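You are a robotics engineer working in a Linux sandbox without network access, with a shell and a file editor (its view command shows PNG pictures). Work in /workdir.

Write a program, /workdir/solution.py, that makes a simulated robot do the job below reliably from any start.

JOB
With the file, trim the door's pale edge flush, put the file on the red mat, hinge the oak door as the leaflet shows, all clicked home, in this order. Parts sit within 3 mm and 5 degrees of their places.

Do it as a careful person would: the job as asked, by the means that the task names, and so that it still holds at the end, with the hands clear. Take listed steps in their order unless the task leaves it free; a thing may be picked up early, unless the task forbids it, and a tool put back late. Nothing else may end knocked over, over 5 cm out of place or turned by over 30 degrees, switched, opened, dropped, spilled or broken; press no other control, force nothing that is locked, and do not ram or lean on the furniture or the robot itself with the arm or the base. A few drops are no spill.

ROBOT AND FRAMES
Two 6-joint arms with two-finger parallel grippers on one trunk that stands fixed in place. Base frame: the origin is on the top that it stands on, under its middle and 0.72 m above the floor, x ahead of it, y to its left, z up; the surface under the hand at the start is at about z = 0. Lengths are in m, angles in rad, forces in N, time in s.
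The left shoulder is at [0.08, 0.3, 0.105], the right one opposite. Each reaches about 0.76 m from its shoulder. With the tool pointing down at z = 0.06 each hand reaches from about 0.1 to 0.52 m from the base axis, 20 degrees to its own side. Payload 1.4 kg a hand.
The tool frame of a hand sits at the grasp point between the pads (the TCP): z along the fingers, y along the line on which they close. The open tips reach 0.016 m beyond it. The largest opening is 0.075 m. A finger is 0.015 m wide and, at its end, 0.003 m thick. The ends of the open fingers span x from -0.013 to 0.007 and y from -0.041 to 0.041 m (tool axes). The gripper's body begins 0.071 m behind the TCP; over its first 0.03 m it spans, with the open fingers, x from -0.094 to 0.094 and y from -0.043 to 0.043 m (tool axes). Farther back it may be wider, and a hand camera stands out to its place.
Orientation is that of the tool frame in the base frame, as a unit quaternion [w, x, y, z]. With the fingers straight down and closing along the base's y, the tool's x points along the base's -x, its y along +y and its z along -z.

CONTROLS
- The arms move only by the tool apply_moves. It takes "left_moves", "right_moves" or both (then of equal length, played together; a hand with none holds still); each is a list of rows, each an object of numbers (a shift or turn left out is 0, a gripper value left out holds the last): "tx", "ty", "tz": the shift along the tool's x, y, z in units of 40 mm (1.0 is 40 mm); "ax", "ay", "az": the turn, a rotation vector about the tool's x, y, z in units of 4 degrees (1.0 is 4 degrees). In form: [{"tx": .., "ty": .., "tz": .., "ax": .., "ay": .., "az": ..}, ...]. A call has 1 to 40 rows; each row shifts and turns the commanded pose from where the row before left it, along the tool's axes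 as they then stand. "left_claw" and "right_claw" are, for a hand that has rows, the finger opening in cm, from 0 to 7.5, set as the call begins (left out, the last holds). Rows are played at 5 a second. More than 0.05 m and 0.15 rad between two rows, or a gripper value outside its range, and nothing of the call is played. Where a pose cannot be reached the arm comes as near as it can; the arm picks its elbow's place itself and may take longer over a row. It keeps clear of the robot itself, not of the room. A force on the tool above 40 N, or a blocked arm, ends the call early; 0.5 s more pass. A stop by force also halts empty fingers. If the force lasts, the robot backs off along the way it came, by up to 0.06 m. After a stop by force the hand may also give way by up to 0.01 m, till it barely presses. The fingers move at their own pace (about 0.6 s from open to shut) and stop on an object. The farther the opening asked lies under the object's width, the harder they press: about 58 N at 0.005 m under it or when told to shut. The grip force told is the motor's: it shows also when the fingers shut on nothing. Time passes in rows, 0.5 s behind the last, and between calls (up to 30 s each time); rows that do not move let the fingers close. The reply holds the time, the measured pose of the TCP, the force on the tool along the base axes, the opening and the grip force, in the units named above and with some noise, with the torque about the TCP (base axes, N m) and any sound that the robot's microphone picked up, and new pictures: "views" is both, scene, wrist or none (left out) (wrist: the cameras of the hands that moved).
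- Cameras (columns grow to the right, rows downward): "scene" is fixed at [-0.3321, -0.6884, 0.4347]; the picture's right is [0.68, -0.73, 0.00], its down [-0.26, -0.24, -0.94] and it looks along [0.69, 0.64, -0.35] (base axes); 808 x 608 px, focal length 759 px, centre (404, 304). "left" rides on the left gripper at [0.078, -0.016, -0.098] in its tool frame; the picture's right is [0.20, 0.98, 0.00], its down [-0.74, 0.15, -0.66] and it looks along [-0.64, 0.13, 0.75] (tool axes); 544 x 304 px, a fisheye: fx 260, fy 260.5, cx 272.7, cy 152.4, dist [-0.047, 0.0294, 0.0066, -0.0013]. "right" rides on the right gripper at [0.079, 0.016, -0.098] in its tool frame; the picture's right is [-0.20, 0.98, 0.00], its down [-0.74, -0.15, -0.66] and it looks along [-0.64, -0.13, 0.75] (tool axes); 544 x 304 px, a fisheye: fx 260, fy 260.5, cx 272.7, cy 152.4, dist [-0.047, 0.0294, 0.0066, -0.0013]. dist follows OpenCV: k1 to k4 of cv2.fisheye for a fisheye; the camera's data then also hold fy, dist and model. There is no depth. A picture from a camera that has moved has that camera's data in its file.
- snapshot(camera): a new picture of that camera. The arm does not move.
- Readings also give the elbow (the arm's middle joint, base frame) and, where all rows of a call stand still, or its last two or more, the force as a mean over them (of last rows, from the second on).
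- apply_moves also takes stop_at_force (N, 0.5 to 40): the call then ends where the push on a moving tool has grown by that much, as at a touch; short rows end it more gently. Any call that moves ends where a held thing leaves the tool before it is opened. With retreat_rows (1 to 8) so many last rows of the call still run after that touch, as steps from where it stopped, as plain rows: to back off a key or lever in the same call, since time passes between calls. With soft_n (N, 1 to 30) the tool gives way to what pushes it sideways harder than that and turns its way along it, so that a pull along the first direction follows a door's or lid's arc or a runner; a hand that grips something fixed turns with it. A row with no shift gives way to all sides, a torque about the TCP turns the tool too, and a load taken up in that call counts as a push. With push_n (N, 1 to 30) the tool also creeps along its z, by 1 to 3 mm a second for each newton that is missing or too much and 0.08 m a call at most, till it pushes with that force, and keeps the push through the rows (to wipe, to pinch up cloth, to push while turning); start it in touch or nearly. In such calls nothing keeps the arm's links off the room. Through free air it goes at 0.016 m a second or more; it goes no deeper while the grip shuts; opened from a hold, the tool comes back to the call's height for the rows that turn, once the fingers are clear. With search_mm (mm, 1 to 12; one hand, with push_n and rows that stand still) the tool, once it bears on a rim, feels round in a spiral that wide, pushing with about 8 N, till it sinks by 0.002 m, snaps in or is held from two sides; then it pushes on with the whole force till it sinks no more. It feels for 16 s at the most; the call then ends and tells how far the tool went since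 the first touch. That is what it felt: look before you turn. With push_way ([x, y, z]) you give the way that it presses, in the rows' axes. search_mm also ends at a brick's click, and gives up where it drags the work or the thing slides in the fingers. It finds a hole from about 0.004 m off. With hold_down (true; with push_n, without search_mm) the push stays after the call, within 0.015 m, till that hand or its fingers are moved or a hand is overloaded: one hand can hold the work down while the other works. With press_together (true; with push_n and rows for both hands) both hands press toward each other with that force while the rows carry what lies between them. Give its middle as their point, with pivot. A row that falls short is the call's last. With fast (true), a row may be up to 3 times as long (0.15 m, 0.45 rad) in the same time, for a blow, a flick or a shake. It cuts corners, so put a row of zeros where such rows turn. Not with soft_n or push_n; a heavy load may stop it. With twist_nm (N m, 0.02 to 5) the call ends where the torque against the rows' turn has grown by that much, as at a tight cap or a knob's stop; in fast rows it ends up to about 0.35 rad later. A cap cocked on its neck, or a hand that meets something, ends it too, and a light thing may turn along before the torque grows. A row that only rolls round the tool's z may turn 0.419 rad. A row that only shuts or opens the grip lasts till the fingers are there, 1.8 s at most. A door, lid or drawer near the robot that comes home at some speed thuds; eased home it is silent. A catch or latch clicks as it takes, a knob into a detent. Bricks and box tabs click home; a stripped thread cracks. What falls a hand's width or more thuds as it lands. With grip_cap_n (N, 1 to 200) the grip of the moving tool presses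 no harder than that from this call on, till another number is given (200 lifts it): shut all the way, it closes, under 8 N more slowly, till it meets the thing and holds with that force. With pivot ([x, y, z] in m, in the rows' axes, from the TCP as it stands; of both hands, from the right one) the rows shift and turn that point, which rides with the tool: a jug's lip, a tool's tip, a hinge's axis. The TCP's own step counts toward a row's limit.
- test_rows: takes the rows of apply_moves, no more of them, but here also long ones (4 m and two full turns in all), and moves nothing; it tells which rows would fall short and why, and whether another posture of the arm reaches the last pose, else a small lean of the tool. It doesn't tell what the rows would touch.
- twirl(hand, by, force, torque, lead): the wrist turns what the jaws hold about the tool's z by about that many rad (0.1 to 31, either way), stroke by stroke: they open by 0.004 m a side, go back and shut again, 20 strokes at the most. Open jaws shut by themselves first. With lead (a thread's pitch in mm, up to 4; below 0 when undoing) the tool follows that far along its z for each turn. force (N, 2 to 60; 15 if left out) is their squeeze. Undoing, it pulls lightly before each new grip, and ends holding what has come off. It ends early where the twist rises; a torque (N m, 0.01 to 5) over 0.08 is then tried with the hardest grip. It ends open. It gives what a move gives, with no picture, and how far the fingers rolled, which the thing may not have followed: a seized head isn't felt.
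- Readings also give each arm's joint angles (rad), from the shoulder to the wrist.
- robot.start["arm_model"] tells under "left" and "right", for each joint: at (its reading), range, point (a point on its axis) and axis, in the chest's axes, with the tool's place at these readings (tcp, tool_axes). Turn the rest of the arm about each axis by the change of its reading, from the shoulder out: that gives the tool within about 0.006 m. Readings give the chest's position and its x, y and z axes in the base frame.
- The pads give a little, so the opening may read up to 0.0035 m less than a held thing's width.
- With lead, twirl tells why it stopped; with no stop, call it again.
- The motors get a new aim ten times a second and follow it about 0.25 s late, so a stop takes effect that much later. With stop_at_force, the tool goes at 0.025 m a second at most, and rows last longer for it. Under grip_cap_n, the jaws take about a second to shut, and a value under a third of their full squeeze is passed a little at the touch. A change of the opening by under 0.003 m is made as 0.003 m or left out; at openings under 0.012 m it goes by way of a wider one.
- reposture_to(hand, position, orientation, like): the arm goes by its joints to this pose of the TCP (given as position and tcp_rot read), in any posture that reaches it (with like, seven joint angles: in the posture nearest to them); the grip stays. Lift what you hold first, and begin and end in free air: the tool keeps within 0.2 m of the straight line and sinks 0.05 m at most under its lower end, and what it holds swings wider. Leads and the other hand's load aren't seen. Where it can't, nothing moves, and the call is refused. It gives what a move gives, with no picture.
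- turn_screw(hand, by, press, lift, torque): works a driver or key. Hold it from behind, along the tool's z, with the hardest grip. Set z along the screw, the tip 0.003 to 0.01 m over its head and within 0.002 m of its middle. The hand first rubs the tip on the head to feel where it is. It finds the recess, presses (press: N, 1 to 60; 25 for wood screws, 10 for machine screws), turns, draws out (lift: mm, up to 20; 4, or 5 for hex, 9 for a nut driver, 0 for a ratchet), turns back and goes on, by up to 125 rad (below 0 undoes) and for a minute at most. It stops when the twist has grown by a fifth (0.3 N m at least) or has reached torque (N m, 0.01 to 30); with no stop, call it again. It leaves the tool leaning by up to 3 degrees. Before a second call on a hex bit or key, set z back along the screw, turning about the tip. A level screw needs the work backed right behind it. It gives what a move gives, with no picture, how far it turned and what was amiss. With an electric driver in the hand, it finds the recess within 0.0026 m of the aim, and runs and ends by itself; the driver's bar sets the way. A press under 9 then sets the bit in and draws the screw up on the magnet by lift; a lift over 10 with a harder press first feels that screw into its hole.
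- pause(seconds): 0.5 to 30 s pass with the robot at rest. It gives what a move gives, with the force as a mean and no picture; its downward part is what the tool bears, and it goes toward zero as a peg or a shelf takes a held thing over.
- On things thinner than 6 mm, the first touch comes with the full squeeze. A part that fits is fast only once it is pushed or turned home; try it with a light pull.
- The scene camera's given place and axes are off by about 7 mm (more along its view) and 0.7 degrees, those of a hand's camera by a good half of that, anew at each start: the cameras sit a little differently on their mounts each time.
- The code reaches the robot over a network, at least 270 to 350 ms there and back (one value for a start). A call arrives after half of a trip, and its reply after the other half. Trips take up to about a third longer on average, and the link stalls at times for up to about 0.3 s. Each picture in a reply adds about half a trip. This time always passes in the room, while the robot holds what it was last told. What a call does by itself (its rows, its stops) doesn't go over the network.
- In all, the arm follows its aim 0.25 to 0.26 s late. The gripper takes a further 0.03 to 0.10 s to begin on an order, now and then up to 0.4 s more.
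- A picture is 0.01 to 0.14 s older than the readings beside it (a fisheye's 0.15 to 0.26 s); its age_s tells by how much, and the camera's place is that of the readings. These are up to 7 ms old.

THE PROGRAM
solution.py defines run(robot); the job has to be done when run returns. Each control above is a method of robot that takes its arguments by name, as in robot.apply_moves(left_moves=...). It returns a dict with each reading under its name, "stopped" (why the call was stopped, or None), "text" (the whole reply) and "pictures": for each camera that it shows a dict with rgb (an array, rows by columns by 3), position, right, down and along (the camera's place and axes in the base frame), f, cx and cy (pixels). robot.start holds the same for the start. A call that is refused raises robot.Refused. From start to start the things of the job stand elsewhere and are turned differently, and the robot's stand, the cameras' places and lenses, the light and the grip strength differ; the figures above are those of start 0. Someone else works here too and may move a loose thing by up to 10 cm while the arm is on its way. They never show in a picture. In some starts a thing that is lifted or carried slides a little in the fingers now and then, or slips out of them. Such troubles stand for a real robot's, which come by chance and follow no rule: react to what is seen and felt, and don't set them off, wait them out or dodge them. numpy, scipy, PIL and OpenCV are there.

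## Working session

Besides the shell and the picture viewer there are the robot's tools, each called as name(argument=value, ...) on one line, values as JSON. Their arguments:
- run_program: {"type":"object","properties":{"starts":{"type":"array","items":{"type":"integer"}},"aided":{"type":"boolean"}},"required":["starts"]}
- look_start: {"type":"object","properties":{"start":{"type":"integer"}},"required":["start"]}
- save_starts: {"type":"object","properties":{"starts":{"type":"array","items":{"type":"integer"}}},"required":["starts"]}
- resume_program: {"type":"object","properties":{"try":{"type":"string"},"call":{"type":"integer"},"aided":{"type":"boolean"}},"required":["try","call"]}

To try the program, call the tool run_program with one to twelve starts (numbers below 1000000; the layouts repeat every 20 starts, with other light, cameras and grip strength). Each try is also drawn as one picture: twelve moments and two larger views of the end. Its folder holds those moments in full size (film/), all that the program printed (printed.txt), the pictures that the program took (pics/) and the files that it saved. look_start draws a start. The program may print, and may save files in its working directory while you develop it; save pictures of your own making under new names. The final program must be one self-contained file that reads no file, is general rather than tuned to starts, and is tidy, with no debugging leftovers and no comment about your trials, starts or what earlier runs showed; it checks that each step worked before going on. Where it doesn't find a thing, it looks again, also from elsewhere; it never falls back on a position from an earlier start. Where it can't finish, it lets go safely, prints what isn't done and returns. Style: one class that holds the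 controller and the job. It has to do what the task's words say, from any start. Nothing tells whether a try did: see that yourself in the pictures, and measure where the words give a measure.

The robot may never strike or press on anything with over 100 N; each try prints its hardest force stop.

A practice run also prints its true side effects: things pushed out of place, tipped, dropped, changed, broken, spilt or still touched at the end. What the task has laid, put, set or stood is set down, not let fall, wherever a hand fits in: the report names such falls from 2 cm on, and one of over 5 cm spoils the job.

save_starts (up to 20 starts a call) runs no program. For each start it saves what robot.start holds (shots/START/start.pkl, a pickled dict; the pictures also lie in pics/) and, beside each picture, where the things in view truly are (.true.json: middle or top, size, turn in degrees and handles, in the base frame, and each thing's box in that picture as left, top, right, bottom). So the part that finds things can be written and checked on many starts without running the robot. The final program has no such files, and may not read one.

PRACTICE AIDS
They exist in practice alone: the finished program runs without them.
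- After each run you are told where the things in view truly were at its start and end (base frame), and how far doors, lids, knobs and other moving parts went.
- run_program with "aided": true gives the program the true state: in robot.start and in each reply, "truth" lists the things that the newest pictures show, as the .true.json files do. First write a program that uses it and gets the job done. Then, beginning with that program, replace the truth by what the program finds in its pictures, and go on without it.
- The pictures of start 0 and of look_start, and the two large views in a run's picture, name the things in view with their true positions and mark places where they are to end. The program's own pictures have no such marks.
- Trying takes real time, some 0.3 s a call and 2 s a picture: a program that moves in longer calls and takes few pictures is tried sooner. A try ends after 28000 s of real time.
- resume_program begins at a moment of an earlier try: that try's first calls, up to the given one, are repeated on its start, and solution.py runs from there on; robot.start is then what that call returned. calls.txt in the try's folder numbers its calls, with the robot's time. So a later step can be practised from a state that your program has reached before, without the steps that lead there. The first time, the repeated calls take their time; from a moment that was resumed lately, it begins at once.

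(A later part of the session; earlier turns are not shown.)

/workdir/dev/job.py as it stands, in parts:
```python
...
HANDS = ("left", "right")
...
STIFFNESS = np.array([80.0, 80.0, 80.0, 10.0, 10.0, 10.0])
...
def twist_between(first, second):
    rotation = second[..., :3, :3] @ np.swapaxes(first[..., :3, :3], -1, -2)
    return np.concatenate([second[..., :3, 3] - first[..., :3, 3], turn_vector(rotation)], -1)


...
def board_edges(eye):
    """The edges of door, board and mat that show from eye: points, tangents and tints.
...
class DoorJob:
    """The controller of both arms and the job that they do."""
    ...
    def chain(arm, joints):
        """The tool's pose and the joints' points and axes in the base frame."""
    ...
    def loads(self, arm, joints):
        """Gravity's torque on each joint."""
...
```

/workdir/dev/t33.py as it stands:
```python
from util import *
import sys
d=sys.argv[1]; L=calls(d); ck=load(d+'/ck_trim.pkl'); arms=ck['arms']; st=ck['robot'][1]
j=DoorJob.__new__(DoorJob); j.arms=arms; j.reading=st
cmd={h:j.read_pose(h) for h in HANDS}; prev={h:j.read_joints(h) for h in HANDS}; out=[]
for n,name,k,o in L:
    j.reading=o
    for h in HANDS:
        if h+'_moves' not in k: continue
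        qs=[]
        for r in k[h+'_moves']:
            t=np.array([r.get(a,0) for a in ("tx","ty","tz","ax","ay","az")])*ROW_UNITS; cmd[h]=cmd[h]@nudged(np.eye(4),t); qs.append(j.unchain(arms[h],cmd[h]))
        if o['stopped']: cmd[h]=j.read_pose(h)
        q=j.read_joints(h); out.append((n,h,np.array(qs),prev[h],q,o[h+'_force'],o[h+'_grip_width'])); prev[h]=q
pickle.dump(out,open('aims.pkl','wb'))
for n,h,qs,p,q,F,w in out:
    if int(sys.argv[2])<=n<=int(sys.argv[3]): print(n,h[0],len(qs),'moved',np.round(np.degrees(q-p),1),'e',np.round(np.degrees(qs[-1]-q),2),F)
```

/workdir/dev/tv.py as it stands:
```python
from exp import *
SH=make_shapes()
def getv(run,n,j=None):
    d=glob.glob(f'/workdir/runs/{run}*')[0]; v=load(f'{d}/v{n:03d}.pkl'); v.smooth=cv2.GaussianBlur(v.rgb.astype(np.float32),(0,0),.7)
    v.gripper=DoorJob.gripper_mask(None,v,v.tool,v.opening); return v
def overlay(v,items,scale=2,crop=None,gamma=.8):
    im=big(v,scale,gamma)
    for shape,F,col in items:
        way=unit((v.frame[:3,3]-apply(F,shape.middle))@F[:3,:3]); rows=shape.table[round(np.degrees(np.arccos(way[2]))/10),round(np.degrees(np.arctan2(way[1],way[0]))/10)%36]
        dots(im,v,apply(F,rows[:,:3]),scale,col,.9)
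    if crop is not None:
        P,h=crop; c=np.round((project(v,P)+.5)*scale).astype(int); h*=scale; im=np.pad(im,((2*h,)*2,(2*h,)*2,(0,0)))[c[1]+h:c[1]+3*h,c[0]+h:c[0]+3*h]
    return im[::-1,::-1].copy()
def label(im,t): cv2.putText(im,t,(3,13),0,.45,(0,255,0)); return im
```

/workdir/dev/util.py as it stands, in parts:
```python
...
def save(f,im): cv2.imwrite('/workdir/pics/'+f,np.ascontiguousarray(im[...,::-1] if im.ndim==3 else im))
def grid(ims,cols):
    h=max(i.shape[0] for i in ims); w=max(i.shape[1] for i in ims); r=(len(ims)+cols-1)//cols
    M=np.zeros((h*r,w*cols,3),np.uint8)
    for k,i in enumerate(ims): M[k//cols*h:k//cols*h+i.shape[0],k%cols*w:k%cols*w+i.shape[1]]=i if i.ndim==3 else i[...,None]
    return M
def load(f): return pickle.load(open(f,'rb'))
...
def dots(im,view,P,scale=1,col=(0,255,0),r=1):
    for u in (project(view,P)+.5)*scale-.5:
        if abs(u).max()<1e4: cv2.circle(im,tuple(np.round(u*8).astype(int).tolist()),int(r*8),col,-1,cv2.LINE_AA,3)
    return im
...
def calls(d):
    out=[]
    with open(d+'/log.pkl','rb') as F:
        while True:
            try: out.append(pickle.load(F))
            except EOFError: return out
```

```bash
cd /workdir; sed -n 113,235p runs/027_start27/trace.txt | cut -c1-170
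```

```text
checkpoint hinge call 248
checkpoint p248 call 248
248 PLAN hinge [-200, 351, 11] t0 h13 c 4.0 left g 0 y13 p-20 s-0 -> [28, -85, 50] t0 h60 y60 p-20 s0 stage
249 v96 hover hinge [-200, 350, 11] t0 h13 share 0.29 err [-0.3, -1.2, 0.1] t1 y-77.0 moved [-0.1, -0.5, 0.0, -0.0, 0.0, -0.2]
254  shut miss [-1.1, -1.0, 0.3, -0.2, -0.1, 0.5] w 0.0157
256 v97  in hand [-0.6, -0.7, 0.3] share 0.21 agree 0.70 [27, -84, 70] t1 h60 err [-0.9, -1.7, -0.1] t2 y-30.0
258    shake [1.0, -1.2, 2.4, -0.5, 0.0, -0.1] F [0.7, -0.7, 6.9] w 0.0157
260    shake [2.8, -2.5, -7.8, 0.2, -0.3, -0.2] F [-0.3, -1.2, 2.9] w 0.0157
261    shake [0.5, -2.5, 2.4, -0.6, -0.4, -0.3] F [-0.8, -0.1, 6.5] w 0.0157
263 v98  in hand [0.0, -0.1, 0.1] share 0.23 agree 0.73 [26, -84, 64] t1 h60 err [-1.1, -1.4, -0.2] t2 y-30.0
264 v99  in hand [0.0, -0.1, 0.1] share 0.24 agree 0.75 [27, -84, 67] t0 h60 err [-0.7, -1.4, -0.6] t1 y-30.0
266    shake [1.0, -1.4, -7.7, 0.4, -0.2, -0.4] F [0.8, -1.4, 4.7] w 0.0157
267    shake [0.1, -3.3, 2.1, -0.6, -0.4, -0.4] F [-0.6, 1.6, 6.6] w 0.0157
269 v100  in hand [0.2, -0.3, 0.0] share 0.23 agree 0.76 [28, -85, 70] t0 h60 err [-0.9, -1.3, -0.7] t1 y-30.0
271    shake [-1.5, -2.8, 2.9, -1.2, 0.3, -0.0] F [-0.2, 0.4, 8.1] w 0.0157
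273    shake [-2.3, -3.0, 2.9, -1.1, 0.3, -0.2] F [0.2, -1.6, 7.9] w 0.0157
275    shake [0.7, -6.0, 2.7, -1.7, -0.4, -0.2] F [-1.0, 0.0, 6.7] w 0.0157
277 v101  in hand [0.1, -0.2, -0.0] share 0.25 agree 0.73 [25, -83, 63] t1 h60 err [-1.2, -1.8, -0.0] t1 y-30.0
278 v102  in hand [0.0, -0.1, -0.0] share 0.24 agree 0.70 [26, -83, 63] t1 h60 err [-0.6, -1.0, 0.0] t1 y-30.0
279 v103  in hand [0.1, -0.1, 0.1] share 0.25 agree 0.74 [28, -84, 66] t0 h60 err [-0.7, -1.1, 0.7] t1 y-30.0
281    shake [0.6, -1.3, -6.7, 0.4, 0.2, -0.3] F [0.2, -0.8, 4.1] w 0.0157
282    shake [-0.4, -3.7, 3.4, -0.8, -0.0, -0.6] F [-0.6, 0.8, 8.4] w 0.0157
284 v104  in hand [0.0, -0.1, 0.0] share 0.26 agree 0.78 [30, -86, 68] t0 h60 err [-0.7, -0.8, -0.0] t1 y-30.0
286    shake [-0.2, -2.0, 3.3, -0.9, -0.0, 0.0] F [0.1, -0.2, 9.3] w 0.0157
288    shake [-2.5, -4.4, 3.6, -1.2, 0.3, -0.3] F [-0.3, 0.3, 7.7] w 0.0157
290    shake [-0.4, -4.6, 3.6, -1.7, 0.5, -0.0] F [1.1, 0.2, 9.0] w 0.0157
292 v105  in hand [0.1, -0.0, 0.1] share 0.25 agree 0.76 [28, -82, 63] t1 h60 err [-0.6, -1.2, 0.5] t1 y-30.0
293 v106  in hand [0.0, -0.1, -0.0] share 0.25 agree 0.74 [27, -84, 66] t0 h60 err [-1.5, -1.7, 0.6] t1 y-30.0
295    shake [0.7, -1.3, -6.9, 0.4, -0.3, -0.3] F [-0.7, -0.4, 3.5] w 0.0157
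296    shake [0.1, -4.0, 3.8, -0.7, -0.4, -0.1] F [0.6, -0.7, 8.5] w 0.0157
298 v107  in hand [-0.1, -0.5, -0.0] share 0.25 agree 0.92 [26, -82, 63] t1 h75 err [-0.7, -0.2, 0.1] t1 y-15.0
299 v108  in hand [0.1, -0.2, 0.1] share 0.26 agree 0.92 [27, -85, 64] t1 h75 err [-0.6, -0.2, 0.5] t1 y-15.0
300 v109  in hand [0.0, -0.1, -0.1] share 0.25 agree 0.87 [29, -86, 70] t1 h75 err [-0.6, -0.4, 0.9] t1 y-15.0
302    shake [1.4, -0.1, -6.9, 0.5, 0.2, -0.0] F [0.3, -1.6, 4.3] w 0.0157
303    shake [0.4, -2.3, 3.4, -0.5, -0.1, 0.0] F [0.2, 0.6, 8.5] w 0.0157
305 v110  in hand [0.0, 0.0, 0.0] share 0.26 agree 0.80 [26, -86, 65] t1 h75 err [0.4, 0.4, 0.3] t1 y-15.0
306 v111  in hand [0.0, -0.1, 0.0] share 0.26 agree 0.89 [27, -84, 63] t1 h75 err [0.2, 0.6, -0.3] t1 y-15.0
307 v112  in hand [0.0, -0.0, 0.0] share 0.25 agree 0.86 [27, -84, 66] t0 h75 err [0.4, -0.2, -0.3] t1 y-15.0
309    shake [1.1, -0.3, -7.5, 0.5, 0.0, 0.1] F [-0.8, -1.2, 1.5] w 0.0157
310    shake [0.5, -1.4, 3.3, -0.5, -0.3, 0.0] F [-0.7, -0.4, 6.1] w 0.0157
312 v113  in hand [0.0, -0.2, -0.0] share 0.25 agree 0.83 [29, -84, 70] t0 h75 err [-0.7, -1.0, 0.5] t1 y-15.0
314    shake [1.2, -0.5, -6.8, 0.4, -0.3, 0.0] F [0.7, -0.7, 4.6] w 0.0157
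315    shake [0.5, -2.2, 4.2, -0.6, -0.5, -0.2] F [0.2, 0.0, 7.8] w 0.0157
317 v114  in hand [0.3, 0.2, 0.0] share 0.26 agree 0.88 [28, 84, 64] t1 h60 err [0.1, 0.1, 0.8] t1 y-31.0
318 v115  in hand [0.0, 0.0, 0.0] share 0.28 agree 0.84 [26, 85, 64] t1 h60 err [-0.6, -0.3, 0.7] t1 y-30.0
319 v116  in hand [-0.0, -0.0, 0.1] share 0.28 agree 0.88 [28, 86, 67] t0 h60 err [-0.2, 0.2, 0.4] t1 y-30.0
321    shake [1.9, -0.1, -7.0, 0.8, -0.4, -0.2] F [-0.8, -2.7, 0.9] w 0.0157
322    shake [1.1, -2.1, 1.9, -0.2, -0.4, -0.3] F [0.3, 0.0, 5.6] w 0.0157
327 v118 examine hinge [27, 85, 50] t0 h60 share 0.36 err [-0.0, -0.2, -0.2] t0 y-30.0
checkpoint p327 call 327
327 PLAN hinge [27, 85, 50] t0 h60 c 1.0 left g 0 y60 p12 s-0 -> [28, -85, 50] t0 h0 y-0 p12 s0 final
328 v119 hover hinge [28, 86, 50] t0 h60 share 0.28 err [0.3, 0.6, -0.2] t0 y-30.0 moved [0.3, 0.8, 0.0, 0.0, -0.0, 0.1]
333  shut miss [0.2, -0.3, 0.0, -0.1, -0.0, -0.2] w 0.0155
335 v120  in hand [0.2, 0.0, 0.5] share 0.25 agree 0.95 [27, -86, 70] t0 h0 err [0.2, -0.8, 0.7] t0 y-90.0
337    shake [1.5, -0.2, -8.1, 0.4, 0.0, 0.1] F [0.5, -0.7, 3.1] w 0.0155
338    shake [1.3, -1.1, 1.7, -0.4, -0.4, -0.1] F [1.4, -1.5, 6.9] w 0.0155
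checkpoint p341 call 341
341 PLAN hinge [-119, 234, 18] t0 h0 c 3.1 left g 1 y0 p-4 s0 -> [28, 85, 50] t0 h0 y-0 p-4 s0 final
342 v121 hover hinge [-119, 234, 18] t0 h-0 share 0.24 err [0.5, -0.9, 0.5] t0 y-90.0 moved [0.4, -0.2, 0.0, 0.0, -0.0, -0.4]
347  shut miss [0.8, -0.0, 0.5, -0.1, -0.3, -0.1] w 0.0155
349 v122  in hand [0.0, -0.7, 0.6] share 0.28 agree 0.91 [27, 84, 68] t1 h-0 err [-0.8, -0.9, 0.3] t0 y-90.0
351    shake [1.1, -0.1, -8.4, 0.3, 0.4, 0.1] F [-0.1, 0.4, 3.4] w 0.0155
352    shake [0.1, -0.6, 1.9, -0.1, -0.2, 0.2] F [1.3, 0.4, 7.2] w 0.0155
checkpoint p355 call 355
355 PLAN pin [1, 299, 17] t0 h-59 c 0.8 left g 1 y16 p12 s-0 -> [18, -109, 53] t0 h-60 y-60 p12 s0 final
356 v123 hover pin [1, 299, 17] t0 h16 share 0.38 err [0.5, -0.7, -0.9] t0 y-90.0 moved [-0.2, -0.1, 0.0, 0.0, 0.0, 0.0]
361  shut miss [0.1, 0.1, -0.1, 0.1, -0.2, 0.1] w 0.0112
363 v124  in hand [-0.6, -1.0, -0.8] share -0.06 agree 0.67 [15, -108, 70] t0 h-60 err [-0.6, 3.1, -0.1] t0 y-167.0
364 v125  in hand [-0.4, -0.2, -0.1] share -0.05 agree 0.92 [17, -113, 72] t0 h-60 err [-0.9, -1.4, -0.9] t0 y-166.0
365    look v126 agree 0.67 twist [-0.7, 2.9, 0.6]
365 v126  in hand [-0.3, -0.1, 1.1] share -0.07 agree 0.67 [18, -107, 72] t1 h-60 err [-0.8, 3.2, -0.9] t1 y-166.0
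365    yaw -0.085 4.0
367    shake [1.3, -3.0, 0.3, -0.7, -0.1, 0.1] F [-0.1, -0.6, 8.1] w 0.0112
369    shake [-2.5, -7.3, -2.6, -1.3, 0.8, -0.1] F [-0.9, 0.4, 5.9] w 0.0112
370    shake [2.9, -5.7, 0.2, -1.0, -0.6, -0.2] F [0.4, -0.9, 6.4] w 0.0111
371    push 9 [3.1, -6.6, 9.3, -0.3, 0.1, -0.2] F [-0.3, -0.2, 8.2] w 0.0111
372    push 13 [2.7, -7.7, 10.5, -0.3, -0.0, -0.3] F [0.1, 0.2, 13.0] w 0.0111
373    push 17 [2.8, -8.4, 11.6, -0.4, -0.1, -0.3] F [0.1, 0.1, 16.7] w 0.0111
374    push 21 [2.9, -9.3, 12.6, -0.0, 0.2, -0.3] F [-0.6, 1.3, 20.2] w 0.0112
375    push 25 [2.7, -9.0, 12.5, -0.0, 0.2, -0.3] F [-0.7, 1.0, 25.0] w 0.0111
377 v127  in hand [-0.4, -0.2, -0.0] share -0.05 agree 0.68 [18, -111, 69] t0 h-60 err [-0.6, 2.1, -0.6] t1 y-166.0
378 v128  in hand [-0.5, -0.3, -0.4] share -0.06 agree 0.94 [16, -114, 71] t1 h-60 err [-1.1, -1.7, -0.3] t0 y-166.0
379 v129  in hand [-0.7, -0.7, -0.8] share -0.07 agree 0.67 [16, -105, 71] t0 h-60 err [-1.0, 2.7, -0.4] t1 y-166.0
379    yaw -0.085 1.0
381    shake [1.1, 0.3, 0.3, 0.1, -0.2, -0.1] F [1.1, -0.9, 8.6] w 0.0111
383    shake [-3.0, -3.1, -2.8, -0.5, 0.7, -0.4] F [-1.2, 0.6, 7.0] w 0.0111
384    shake [-5.6, -4.9, 0.0, -0.8, 0.7, -0.7] F [-0.5, -0.1, 6.6] w 0.0111
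385    push 9 [-6.0, -5.7, 9.4, -0.7, 0.4, -0.2] F [-0.5, -0.1, 9.8] w 0.0111
386    push 13 [-6.2, -6.8, 10.1, -0.5, 0.4, -0.4] F [-1.7, -0.1, 12.5] w 0.0111
387    push 17 [-6.1, -7.5, 11.1, -0.5, -0.1, -0.5] F [-0.3, 0.2, 16.9] w 0.0112
388    push 21 [-5.8, -8.1, 12.0, -0.5, -0.1, -0.5] F [-0.1, 0.3, 21.0] w 0.0112
389    push 25 [-6.2, -7.5, 11.8, -0.2, 0.1, -0.5] F [0.3, 0.7, 24.6] w 0.0112
391 v130  in hand [0.1, 0.1, 3.1] share -0.04 agree 0.64 [18, -109, 69] t3 h-60 err [-1.4, 3.4, -2.1] t0 y-166.0
391    yaw -0.085 -7.5
393    shake [1.3, -0.3, 0.1, -0.3, -0.4, -0.1] F [-0.3, 0.4, 7.1] w 0.0112
395    shake [-3.7, -4.7, -2.9, -0.7, 1.0, -0.3] F [-0.4, -0.5, 4.6] w 0.0112
396    shake [-1.0, -5.6, -0.3, -0.9, -0.5, -0.5] F [0.0, -0.6, 6.4] w 0.0112
397    push 9 [-0.8, -5.9, 9.4, -0.6, -0.1, -0.2] F [-0.1, 0.2, 9.9] w 0.0112
398    push 13 [-0.5, -6.6, 10.2, -0.5, -0.2, -0.2] F [-0.6, 0.8, 12.8] w 0.0112
399    push 17 [-0.3, -7.3, 11.0, -0.5, -0.2, -0.2] F [-0.4, 0.3, 17.2] w 0.0112
400    push 21 [-0.1, -7.6, 11.6, -0.4, -0.3, -0.3] F [1.2, -1.1, 21.8] w 0.0112
401    push 25 [-0.4, -7.6, 11.4, -0.3, -0.1, -0.2] F [1.1, -0.5, 25.9] w 0.0112
403 v131  in hand [-0.6, -0.7, -0.3] share 0.22 agree 0.95 [-88, -89, 70] t1 h1 err [1.4, -0.7, -0.6] t2 y-105.0
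404 v132  in hand [0.0, -0.0, 0.1] share 0.26 agree 0.96 [-91, -89, 70] t1 h0 err [1.1, -0.4, -0.8] t2 y-106.0
405 v133  in hand [-0.0, -0.2, 0.1] share 0.24 agree 0.96 [-91, -89, 74] t0 h-0 err [1.0, -1.1, 0.2] t1 y-106.0
412 v135 examine pin [-94, -88, 63] t0 h-28 share 0.19 err [-0.8, -1.1, 0.7] t0 y-105.0
417 v140 examine pin [-94, -88, 62] t0 h-28 share 0.21 err [-0.6, -1.2, 0.3] t0 y-105.0
checkpoint p417 call 417
417 PLAN pin [-94, -88, 62] t0 h-28 c 0.4 right g 0 y62 p8 s-0 -> [18, -109, 53] t0 h45 y45 p8 s0 final
419 v141 hover pin [-93, -88, 62] t0 h62 share 0.46 err [0.2, -1.2, 0.3] t0 y-105.0 moved [0.8, 0.0, 0.0, 0.0, 0.0, 0.0]
423  shut miss [0.8, 1.2, 1.2, 0.2, -0.0, 0.4] w 0.0113
425 v142  in hand [-0.5, -0.3, 1.3] share 0.05 agree 0.85 [21, -109, 75] t1 h45 err [-0.5, 0.3, -0.0] t1 y-123.0
426 v143  in hand [-0.9, -0.4, -8.9] share 0.03 agree 0.87 [19, -108, 71] t9 h45 err [-0.9, 0.2, 0.1] t0 y-123.0
426    yaw -0.085 -13.5
428    shake [1.7, -0.5, 1.8, -0.0, -0.6, -0.1] F [0.5, -0.3, 7.7] w 0.0113
430    shake [-3.3, 3.1, -1.1, 0.4, 0.7, -0.1] F [-0.1, -1.4, 5.2] w 0.0113
432    shake [-6.3, 6.1, -1.2, 0.9, 1.1, 0.2] F [-0.6, -0.3, 6.0] w 0.0113
434 v144  in hand [-0.6, 0.2, -4.9] share 0.03 agree 0.91 [14, -108, 71] t5 h45 err [-1.1, 0.2, -0.4] t0 y-123.0
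435 v145  in hand [-0.9, -0.5, -0.2] share 0.07 agree 0.91 [18, -110, 73] t0 h45 err [-0.1, 0.6, 0.8] t0 y-123.0
435    yaw -0.085 -17.0
437    shake [1.7, 0.9, 1.5, 0.0, -0.8, 0.2] F [0.2, -0.9, 6.9] w 0.0113
439    shake [-3.2, -1.2, 1.5, -0.5, 0.3, 0.1] F [-0.8, -0.7, 8.0] w 0.0113
441    shake [-6.9, 5.7, -1.4, 0.6, 1.2, 0.4] F [-1.1, -0.5, 6.2] w 0.0113
```

```bash
cd /workdir/dev; cat sv.py; cat src/20_pictures.py
```

```text
"""sv.py out cols scale run:n,n,n ..."""
import sys,glob; from util import *
out,cols,scale=sys.argv[1],int(sys.argv[2]),float(sys.argv[3]); ims=[]
for a in sys.argv[4:]:
    r,ns=a.split(':'); d=glob.glob(f'/workdir/runs/{r}*')[0]
    for n in ns.split(','):
        im=big(load(f'{d}/v{int(n):03d}.pkl'),scale,.8)[::-1,::-1].copy(); cv2.putText(im,f'{r}:{n}',(4,14),0,.45,(0,255,0)); ims.append(im)
save(out,grid(ims,cols))

# ---------------------------------------------------------------------- pictures


def make_view(picture, frame=None):
    if frame is None:
        frame = pose(picture["position"], squared_up(np.array([picture[k] for k in ("right", "down", "along")]).T))
    return Record(rgb=picture["rgb"], frame=frame, dist=picture.get("dist"),
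                  focal=np.array([picture["f"], picture.get("fy", picture["f"])]),
                  centre=np.array([picture["cx"], picture["cy"]]))


def project(view, points, frame=None):
    frame = view.frame if frame is None else frame
    local = (np.asarray(points, float) - frame[:3, 3]) @ frame[:3, :3]
    if view.dist is None:
        return local[..., :2] / np.maximum(local[..., 2:], 1e-3) * view.focal + view.centre
    radius = np.hypot(local[..., 0], local[..., 1]) + 1e-12
    angle = np.minimum(np.arctan2(radius, local[..., 2]), 1.5)
    bent = angle * np.polyval(np.r_[view.dist[::-1], 1], angle * angle)
    return local[..., :2] * (bent / radius)[..., None] * view.focal + view.centre


def sample(image, pixels, border=0, mode=cv2.INTER_LINEAR):
    return cv2.remap(image, np.ascontiguousarray(pixels, np.float32), None, mode, borderValue=border)


def fill_hull(mask, view, points):
    outline = cv2.convexHull(np.round(project(view, points) * 16).astype(np.int32))
    cv2.fillConvexPoly(mask, outline, 1, shift=4)


def redness(rgb):
    """1 on the red mat, 0 on wood and everything else."""
    rgb = rgb.astype(np.float32) + 4
    ratio = (rgb[..., 0] - 2 * rgb[..., 1] + rgb[..., 2]) / rgb.sum(-1)
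    return np.clip((ratio - 0.12) / 0.14, 0, 1)


def find_tip(view, guess):
    """The pixel at the very end of a dark finger, if it stands out from what is behind it."""
    corner, zoom = np.round(guess).astype(int) - 24, 4
    patch = view.rgb[corner[1]:corner[1] + 48, corner[0]:corner[0] + 48].astype(np.float32)
    patch = cv2.resize(patch, None, fx=zoom, fy=zoom, interpolation=cv2.INTER_CUBIC)
    root = patch[-12:].reshape(-1, 3)
    finger = np.median(root[root[:, 0] <= np.percentile(root[:, 0], 20)], 0)
    behind = np.median(patch[:30].reshape(-1, 3), 0) - finger
    if length(behind) < 40:
        return None
    dark = ((patch - finger) @ behind / (behind @ behind) < 0.5).astype(np.uint8)
    _, labels, stats, _ = cv2.connectedComponentsWithStats(dark)
    if len(stats) < 2:
        return None
    rows, columns = np.nonzero(labels == 1 + stats[1:, cv2.CC_STAT_AREA].argmax())
    end = rows < rows.min() + 5
    if rows.min() < 8 or np.ptp(columns[end]) > 36:
        return None
    return (np.array([columns[end].mean(), rows.min()]) + 0.5) / zoom - 0.5 + corner


def board_edges(eye):
    """The edges of door, board and mat that show from eye: points, tangents and tints.

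    A tint is the change of colour from an edge's left to its right; it is zero where any change will do.
    """
    near, far, side = DOOR_X - DOOR_HALF[0], DOOR_X + DOOR_HALF[0], DOOR_HALF[1]
    any_change, lighter, off_wood, off_red = np.zeros(3), np.ones(3) / 3, np.array([-1, 0, 1]), np.array([-0.5, 0.5, 0])
    edges = [(line((far, -side, DOOR_TOP), (far, side, DOOR_TOP), 0.004), any_change)]
    for sign in (1, -1):
        edges.append((line((near, sign * side, DOOR_TOP), (far, sign * side, DOOR_TOP), 0.004), any_change))
        edges.append((ring((CUP_X, sign * CUP_Y, DOOR_TOP), CUP_RADIUS, 24), any_change))
        edges += [(ring((HOLE_X, sign * CUP_Y + y, DOOR_TOP), HOLE_RADIUS, 8), lighter) for y in (HOLE_Y, -HOLE_Y)]
    edges += [(ring((*middle, BOARD_TOP), HOLE_RADIUS, 8), lighter) for middle in HOLDERS["pin"]]
    x, y = BOARD_HALF
    corners = np.array([(x, -0.18, 0), (x, y, 0), (-x, y, 0), (-x, -0.18, 0)])
    for first, second in zip(corners, corners[1:]):
        outside = np.cross(unit(second - first), EZ) @ (eye - first) / eye[2]
        top = line(first + BOARD_TOP * EZ, second + BOARD_TOP * EZ, 0.005)
        edges += [(top, off_wood)] if outside < 0 else [(line(first, second, 0.005), off_wood)]
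        edges += [(top, -lighter)] if outside > 0.15 else []
    corners = [(*np.add(corner, (0, MAT_Y)), MAT_TOP) for corner in rectangle(-MAT_HALF[0], *MAT_HALF)]
    edges += [(line(corners[i - 1], corners[i], 0.005), off_red) for i in range(4)]
    points, tangents, tints = (np.vstack(part) for part in zip(*[(*edge, edge[0] * 0 + tint) for edge, tint in edges]))
    entry = box_entry(eye, points - eye, (near - 0.015, -side - 0.015, 0), (far + 0.015, side + 0.015, 0.056))
    shown = (points[:, 2] == DOOR_TOP) | (entry > 0.985)
    return points[shown], tangents[shown], tints[shown]


def edge_profiles(view, frame, reach):
    """The board's edge points with their normals in the picture, their weights, and the colour change across each.

    The change is sampled in half pixels out to reach; it is negative where the view is blocked.
    """
    points, tangents, tints = board_edges(frame[:3, 3])
    pixels = project(view, points, frame)
    stride = (project(view, points + tangents * 1e-4, frame) - pixels) * 40
    along = unit(stride)
    normals = np.c_[-along[:, 1], along[:, 0]]
    steps = np.arange(-reach - 0.5, reach + 0.75, 0.5)
    spots = pixels[:, None] + steps[None, :, None] * normals[:, None]
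    colours = sum(sample(view.smooth, spots + k * along[:, None]) for k in (-1, 0, 1)) / 3
    change = (colours[:, 2:] - colours[:, :-2]) / (cv2.blur(colours, (21, 1))[:, 1:-1] + 12)
    change = np.where(tints.any(1)[:, None], (change @ tints[:, :, None])[..., 0].clip(0), length(change) / 3 ** 0.5)
    change[sample(view.blocked, spots, 1, cv2.INTER_NEAREST)[:, 1:-1] > 0] = -1e-6
    return points, normals, np.minimum(length(stride) / 4, 1), steps[1:-1], change


def strongest_edges(steps, change, spread):
    """Offset of the likeliest edge in each profile, and whether there is one."""
    rows = np.arange(len(change))
    best = (change * np.exp(-0.5 * (steps / spread) ** 2)).argmax(1)
    for _ in range(2):
        best = np.clip(best, 1, len(steps) - 2)
        best += np.stack([change[rows, best + k] for k in (-1, 0, 1)], 1).argmax(1) - 1
    best = np.clip(best, 1, len(steps) - 2)
    before, peak, after = (change[rows, best + k] for k in (-1, 0, 1))
    offset = steps[best] + 0.25 * np.clip((before - after) / np.minimum(before - 2 * peak + after, -1e-9), -2, 2)
    return offset, (peak > 0.018) & (before >= 0) & (after >= 0) & (peak >= before) & (peak >= after)


def camera_slopes(view, frame, points, normals):
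    """How far each edge point moves across its edge for a twist of the camera."""
    pixels = project(view, points, frame)
    shift = np.stack([((pixels - project(view, points + 1e-6 * axis, frame)) * normals).sum(1) / 1e-6
                      for axis in np.eye(3)], 1)
    return np.hstack([shift, np.cross(points - frame[:3, 3], shift)])


def fit_board(view, doubt, twist, reaches):
    """Moves the camera until the board's edges lie on those of the picture.

    Returns the camera's twist, its remaining doubt and the share of edge points that agree.
    """
    stiffness = np.linalg.inv(doubt)
    for reach in reaches:
        frame = nudged(view.frame, twist)
        points, normals, trust, steps, change = edge_profiles(view, frame, reach + 1)
        offsets, found = strongest_edges(steps, change, reach)
        trust = trust * (change[:, len(steps) // 2] >= 0)
        slopes, begun = camera_slopes(view, frame, points, normals), twist
        for _ in range(5):
            miss = slopes @ (twist - begun) - offsets
            weights = 3 * found * trust / (1 + (5 * miss / reach) ** 2) ** 2
            normal = slopes.T @ (slopes * weights[:, None]) + stiffness
            twist = twist - np.linalg.solve(normal, slopes.T @ (weights * miss) + stiffness @ twist)
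    agree = trust[found & (np.abs(miss) < 0.7)].sum() / max(trust.sum(), 20)
    return twist, np.linalg.inv(normal), agree


def rough_twists(view, doubt, random):
    """A few camera twists that lay the board's edges near strong edges of the picture."""
    points, normals, trust, steps, change = edge_profiles(view, view.frame, 60)
    slopes, root = camera_slopes(view, view.frame, points, normals), np.linalg.cholesky(doubt)
    strength = (trust[:, None] * change ** 2 / (change ** 2 + 0.05 ** 2)).astype(np.float32)
    draws = random.normal(size=(3000, 6))
    for blur, scatter in ((10, 0.3), (6, 0.15), (4, 0.07), (2, 0.03)):
        blurred = cv2.GaussianBlur(strength, (6 * blur + 1, 1), blur)
        columns = np.clip((draws @ root.T @ slopes.T - steps[0]) * 2, 0, len(steps) - 1).astype(int)
        scores = blurred[np.arange(len(points)), columns].sum(1) - 0.3 * (draws ** 2).sum(1)
        best = draws[np.argsort(-scores)[:40]]
        draws = np.repeat(best, 40, 0) + scatter * random.normal(size=(1600, 6))
    return best[::10] @ root.T
```

```bash
cd /workdir/dev; cat > t40.py <<'E'
from tv import *
ims=[]
for r,n in [('027_start27',124),('027_start27',125),('027_start26',123),('027_start26',129)]:
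    v=getv(r,n); im=big(v,1.8,.8)
    P,_,_=board_edges(v.frame[:3,3]); dots(im,v,P,1.8,(0,255,0),1)
    ims.append(label(im[::-1,::-1].copy(),f'{r} {n} {v.agree:.2f}'))
save('a.png',grid(ims,2))
E
OMP_NUM_THREADS=1 python t40.py
```

```text
(no output)
```

View /workdir/pics/a.png

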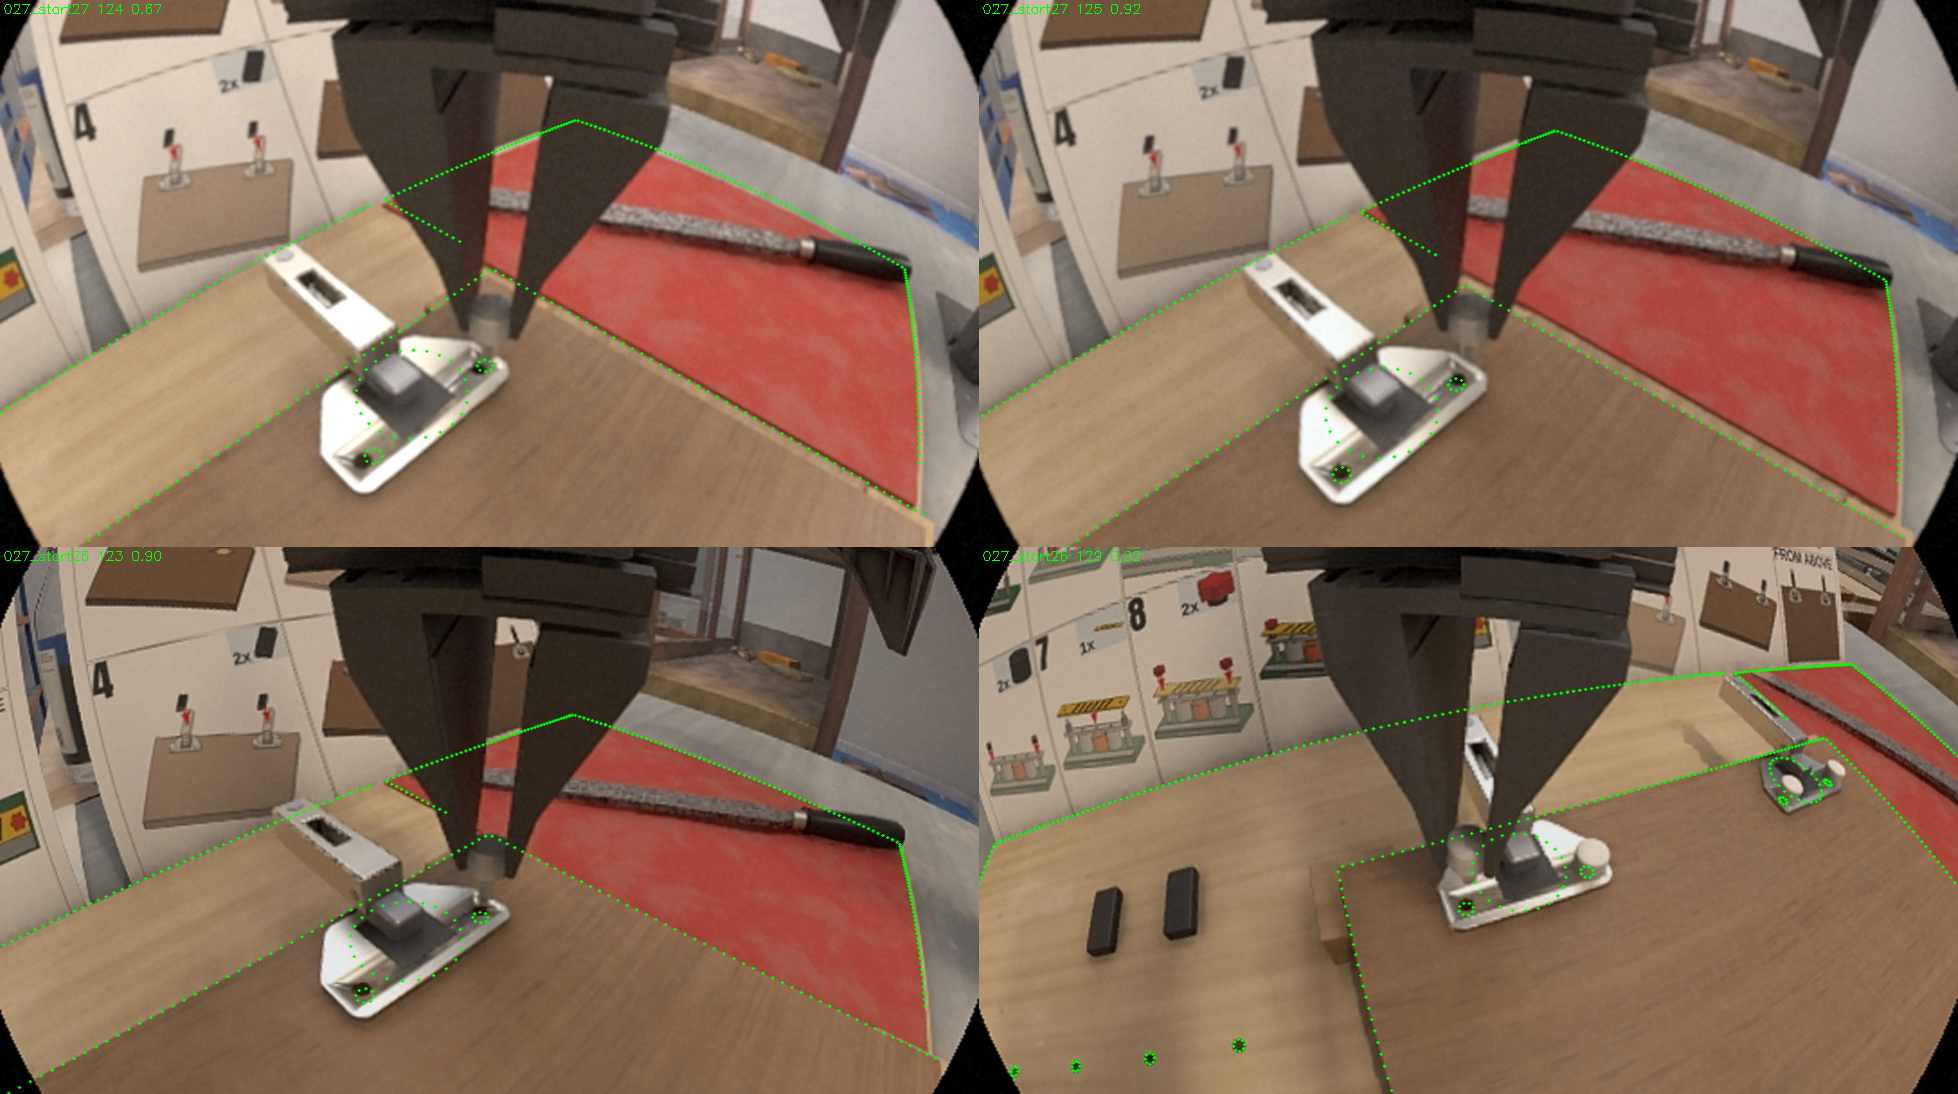

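```bash
cd /workdir/dev; cat t34.py; python - <<'E'
from util import *
C=calls('/workdir/runs/027_start26')
print(C[240][3]['text'][:900])
import numpy as np
for c in C:
    if 'truth' in c[3] and c[0] in (2,40,135,231,322,371):
        print(c[0],[(t['name'],t['centre'],t['yaw']) for t in c[3]['truth'] if 'door' in t['name'] or 'board' in t['name']])
E
```

```text
from util import *
import os
D=[]
for d in ('027_start26','027_start27'):
    os.system(f'python t33.py ../runs/{d} 0 0'); out=load('aims.pkl'); arms=load(f'../runs/{d}/ck_trim.pkl')['arms']; last={}
    for n,h,qs,p,q,F,w in out:
        allq=np.vstack([last.get(h,p)[None],qs]); last[h]=qs[-1]
        if d.endswith('26') and n>385: continue
        dq=np.diff(allq,axis=0); side=np.zeros(6); speed=np.zeros(6)
        for k in range(6):
            nz=np.flatnonzero(np.abs(dq[:,k])>1e-4)
            if len(nz):
                s=np.sign(dq[nz[-1],k]); i=nz[-1]; tot=0
                while i>=0 and dq[i,k]*s>-1e-4: tot+=dq[i,k]; i-=1
                side[k]=np.degrees(tot); speed[k]=np.degrees(dq[nz[-1],k])
        nz=np.flatnonzero(np.abs(dq).max(1)>1e-6)
        D.append((n,h,len(qs),w,q,np.degrees(qs[-1]-q),side,speed,len(qs)-1-(nz[-1] if len(nz) else 0),np.array(F),arms[h],qs[-1],d))
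pickle.dump(D,open('D.pkl','wb'))
free=[x for x in D if x[3]>.07 and x[2]>3]
print(len(free))
for k in range(6):
    s=''
    for lo,hi in ((.3,1),(1,3),(3,8),(8,200)):
        e=np.array([x[5][k]*np.sign(x[6][k]) for x in free if lo<abs(x[6][k])<=hi and x[4][2]>1.1]); s+=' | %3d %5.2f sd %.2f'%(len(e),np.median(e),1.48*np.median(abs(e-np.median(e)))) if len(e) else ' | -'
    e=[np.median([x[5][k] for x in free if x[6][k]*sg>2 and x[4][2]>1.1]) for sg in (1,-1)]
    print(k,s,np.round(e,2))
print('cartesian error (mm) for stretched arm, empty hand')
for x in [x for x in free if x[4][2]<1.0][:14]:
    arm=x[10]; T=DoorJob.chain(arm,x[4])[0]; A=DoorJob.chain(arm,x[11])[0]; u=unit((T[:3,3]-arm.points[0])*(1,1,0)); d=(A-T)[:3,3]*1e3
    print(x[0],x[1],'q3 %.2f'%x[4][2],'e',x[5][:4],'side',np.round(x[6][:4],1),'rad %.1f z %.1f'%(d@u,d[2]))
time: 949.9
left_position: [0.4266, -0.0573, 0.0919]
left_tcp_rot: [0.193, -0.012, 0.981, -0.017]
left_force: [2.1, -0.9, 2.1]
left_ft_torque: [0.07, 0.07, -0.02]
left_grip_width: 0.0155
left_gripper_force: 51.2
left_joint angles: [0.794, 0.894, 0.0, 0.667, 1.283, 1.824, 0.782]
left_elbow: [0.2179, 0.139, 0.2699]
right_position: [0.2599, -0.4141, 0.1788]
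right_tcp_rot: [0.041, 0.178, 0.983, 0.013]
right_force: [-1.3, 0.1, 0.4]
right_ft_torque: [0.03, -0.02, 0.02]
right_grip_width: 0.0745
right_gripper_force: 0.1
right_joint angles: [-0.525, -0.037, 0.0, 1.637, 1.473, 1.518, -0.166]
right_elbow: [0.069, -0.305, 0.3691]
left joints allow a turn about the tool's z of: [0.698, -1.222]
chest position: [-0.0, -0.0001, 0.1049]
chest axes: [[1.0, 0.0, 0.0], [0.0, 1.0, 0.0], [0.0, 0.0, 1.0]]
2 [('small oak door', [0.319, 0.03, 0.041], -90.0), ('door job board', [0.369, 0.03, 0.021], -90.0)]
40 [('small oak door', [0.319, 0.03, 0.041], -90.0), ('door job board', [0.369, 0.03, 0.021], -90.0)]
135 [('small oak door', [0.32, 0.029, 0.041], -90.0), ('door job board', [0.369, 0.03, 0.021], -90.0)]
231 [('small oak door', [0.32, 0.029, 0.041], -90.0), ('door job board', [0.369, 0.03, 0.021], -90.0)]
322 [('small oak door', [0.32, 0.029, 0.041], -90.0), ('door job board', [0.369, 0.03, 0.021], -90.0)]
371 [('small oak door', [0.319, 0.029, 0.041], -90.0), ('door job board', [0.369, 0.03, 0.021], -90.0)]
```

```bash
cd /workdir/dev; cat > t41.py <<'E'
from util import *
D=load('D.pkl')
free=[x for x in D if x[3]>.07 and x[2]>3 and np.abs(x[6]).min()>0]
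print(len(free))
X=[];Y=[];R=[];FF=[]
for x in free:
    arm=x[10]; T,pts,ax=DoorJob.chain(arm,x[4]); A=DoorJob.chain(arm,x[11])[0]
    J=np.vstack([np.cross(ax,T[:3,3]-pts).T,ax.T*.1]); d=twist_between(T,A)*[1,1,1,.1,.1,.1]
    side=np.clip(x[6]/.6,-1,1)
    L=DoorJob.loads(None or Record(chain=DoorJob.chain),arm,x[4])
    X.append(np.hstack([J*side,J*L/STIFFNESS,J*side*np.abs(L)/STIFFNESS])); Y.append(d); R.append(np.hypot(*(T[:2,3]-arm.points[0,:2]))); FF.append(x[9])
X=np.array(X);Y=np.array(Y);R=np.array(R);FF=np.array(FF)
for name,cols in (('fric',list(range(6))),('fric+grav',list(range(6))+[7,8,9]),('all',list(range(6))+[7,8,9,13,14,15])):
  for run in ('26','27'):
   for h in HANDS:
    m=np.array([x[12].endswith(run) and x[1]==h for x in free])
    A=X[m][:,:,cols].reshape(-1,len(cols)); w=np.ones(len(A))
    for _ in range(5):
        c=np.linalg.lstsq(A*w[:,None],Y[m].ravel()*w,rcond=None)[0]; r=Y[m].ravel()-A@c; w=1/np.sqrt(1+(r/.0015)**2)
    r=r.reshape(-1,6)
    print(name,run,h,m.sum(),np.degrees(c[:6]),c[6:],'res',1e3*1.48*np.median(np.abs(r),0),'raw',1e3*1.48*np.median(np.abs(Y[m]),0)[:3])
print('Fz vs lead z',np.polyfit(Y[:,2]*1e3,FF[:,2],1),np.corrcoef(Y[:,2],FF[:,2])[0,1])
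E
OMP_NUM_THREADS=1 python t41.py; cat t33.py
```

```text
189
fric 26 left 38 [0.18 0.39 0.34 0.17 0.22 0.21] [] res [0.99 0.96 1.08 0.31 0.31 0.37] raw [1.82 1.41 3.34]
fric 26 right 30 [0.13 0.47 0.52 0.17 0.39 0.26] [] res [1.98 2.71 1.14 0.4  0.42 0.61] raw [4.19 2.67 3.75]
fric 27 left 82 [0.18 0.46 0.34 0.24 0.22 0.28] [] res [1.05 1.78 1.35 0.36 0.39 0.4 ] raw [1.84 2.22 3.05]
fric 27 right 39 [0.15 0.59 0.34 0.35 0.25 0.31] [] res [1.34 1.43 3.77 0.43 0.75 0.28] raw [2.2  2.04 4.1 ]
fric+grav 26 left 38 [0.18 0.56 0.42 0.22 0.23 0.22] [-0.04 -0.03  0.04] res [1.07 0.89 0.95 0.36 0.39 0.37] raw [1.82 1.41 3.34]
fric+grav 26 right 30 [0.13 0.43 0.52 0.18 0.38 0.26] [ 0.04 -0.   -0.01] res [2.01 2.68 1.29 0.37 0.6  0.61] raw [4.19 2.67 3.75]
fric+grav 27 left 82 [0.17 0.49 0.49 0.22 0.2  0.26] [ 0.04 -0.11  0.11] res [0.94 1.43 1.41 0.38 0.39 0.42] raw [1.84 2.22 3.05]
fric+grav 27 right 39 [0.16 0.59 0.5  0.33 0.26 0.3 ] [ 0.01 -0.12  0.1 ] res [1.42 1.42 2.25 0.41 0.6  0.24] raw [2.2  2.04 4.1 ]
all 26 left 38 [ 0.19  0.13 -1.9   0.3   0.22  0.22] [-0.04 -0.02  0.03  0.1   0.62 -0.05] res [1.01 0.92 0.68 0.31 0.33 0.36] raw [1.82 1.41 3.34]
all 26 right 30 [ 0.12  0.63 -5.95 -0.45  0.38  0.26] [ 0.04  0.03 -0.02 -0.05  1.75  0.26] res [2.22 2.44 1.36 0.39 0.56 0.6 ] raw [4.19 2.67 3.75]
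all 27 left 82 [0.17 0.16 2.14 0.12 0.21 0.27] [ 0.   -0.09  0.08  0.08 -0.45  0.05] res [1.07 1.48 1.23 0.37 0.39 0.42] raw [1.84 2.22 3.05]
all 27 right 39 [ 0.17 -0.49 -7.81  0.65  0.26  0.3 ] [ 0.02 -0.12  0.08  0.24  2.27 -0.17] res [1.1  1.39 1.94 0.58 0.63 0.24] raw [2.2  2.04 4.1 ]
Fz vs lead z [-0.02  0.13] -0.0849606036031338
from util import *
import sys
d=sys.argv[1]; L=calls(d); ck=load(d+'/ck_trim.pkl'); arms=ck['arms']; st=ck['robot'][1]
j=DoorJob.__new__(DoorJob); j.arms=arms; j.reading=st
cmd={h:j.read_pose(h) for h in HANDS}; prev={h:j.read_joints(h) for h in HANDS}; out=[]
for n,name,k,o in L:
    j.reading=o
    for h in HANDS:
        if h+'_moves' not in k: continue
        qs=[]
        for r in k[h+'_moves']:
            t=np.array([r.get(a,0) for a in ("tx","ty","tz","ax","ay","az")])*ROW_UNITS; cmd[h]=cmd[h]@nudged(np.eye(4),t); qs.append(j.unchain(arms[h],cmd[h]))
        if o['stopped']: cmd[h]=j.read_pose(h)
        q=j.read_joints(h); out.append((n,h,np.array(qs),prev[h],q,o[h+'_force'],o[h+'_grip_width'])); prev[h]=q
pickle.dump(out,open('aims.pkl','wb'))
for n,h,qs,p,q,F,w in out:
    if int(sys.argv[2])<=n<=int(sys.argv[3]): print(n,h[0],len(qs),'moved',np.round(np.degrees(q-p),1),'e',np.round(np.degrees(qs[-1]-q),2),F)
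```

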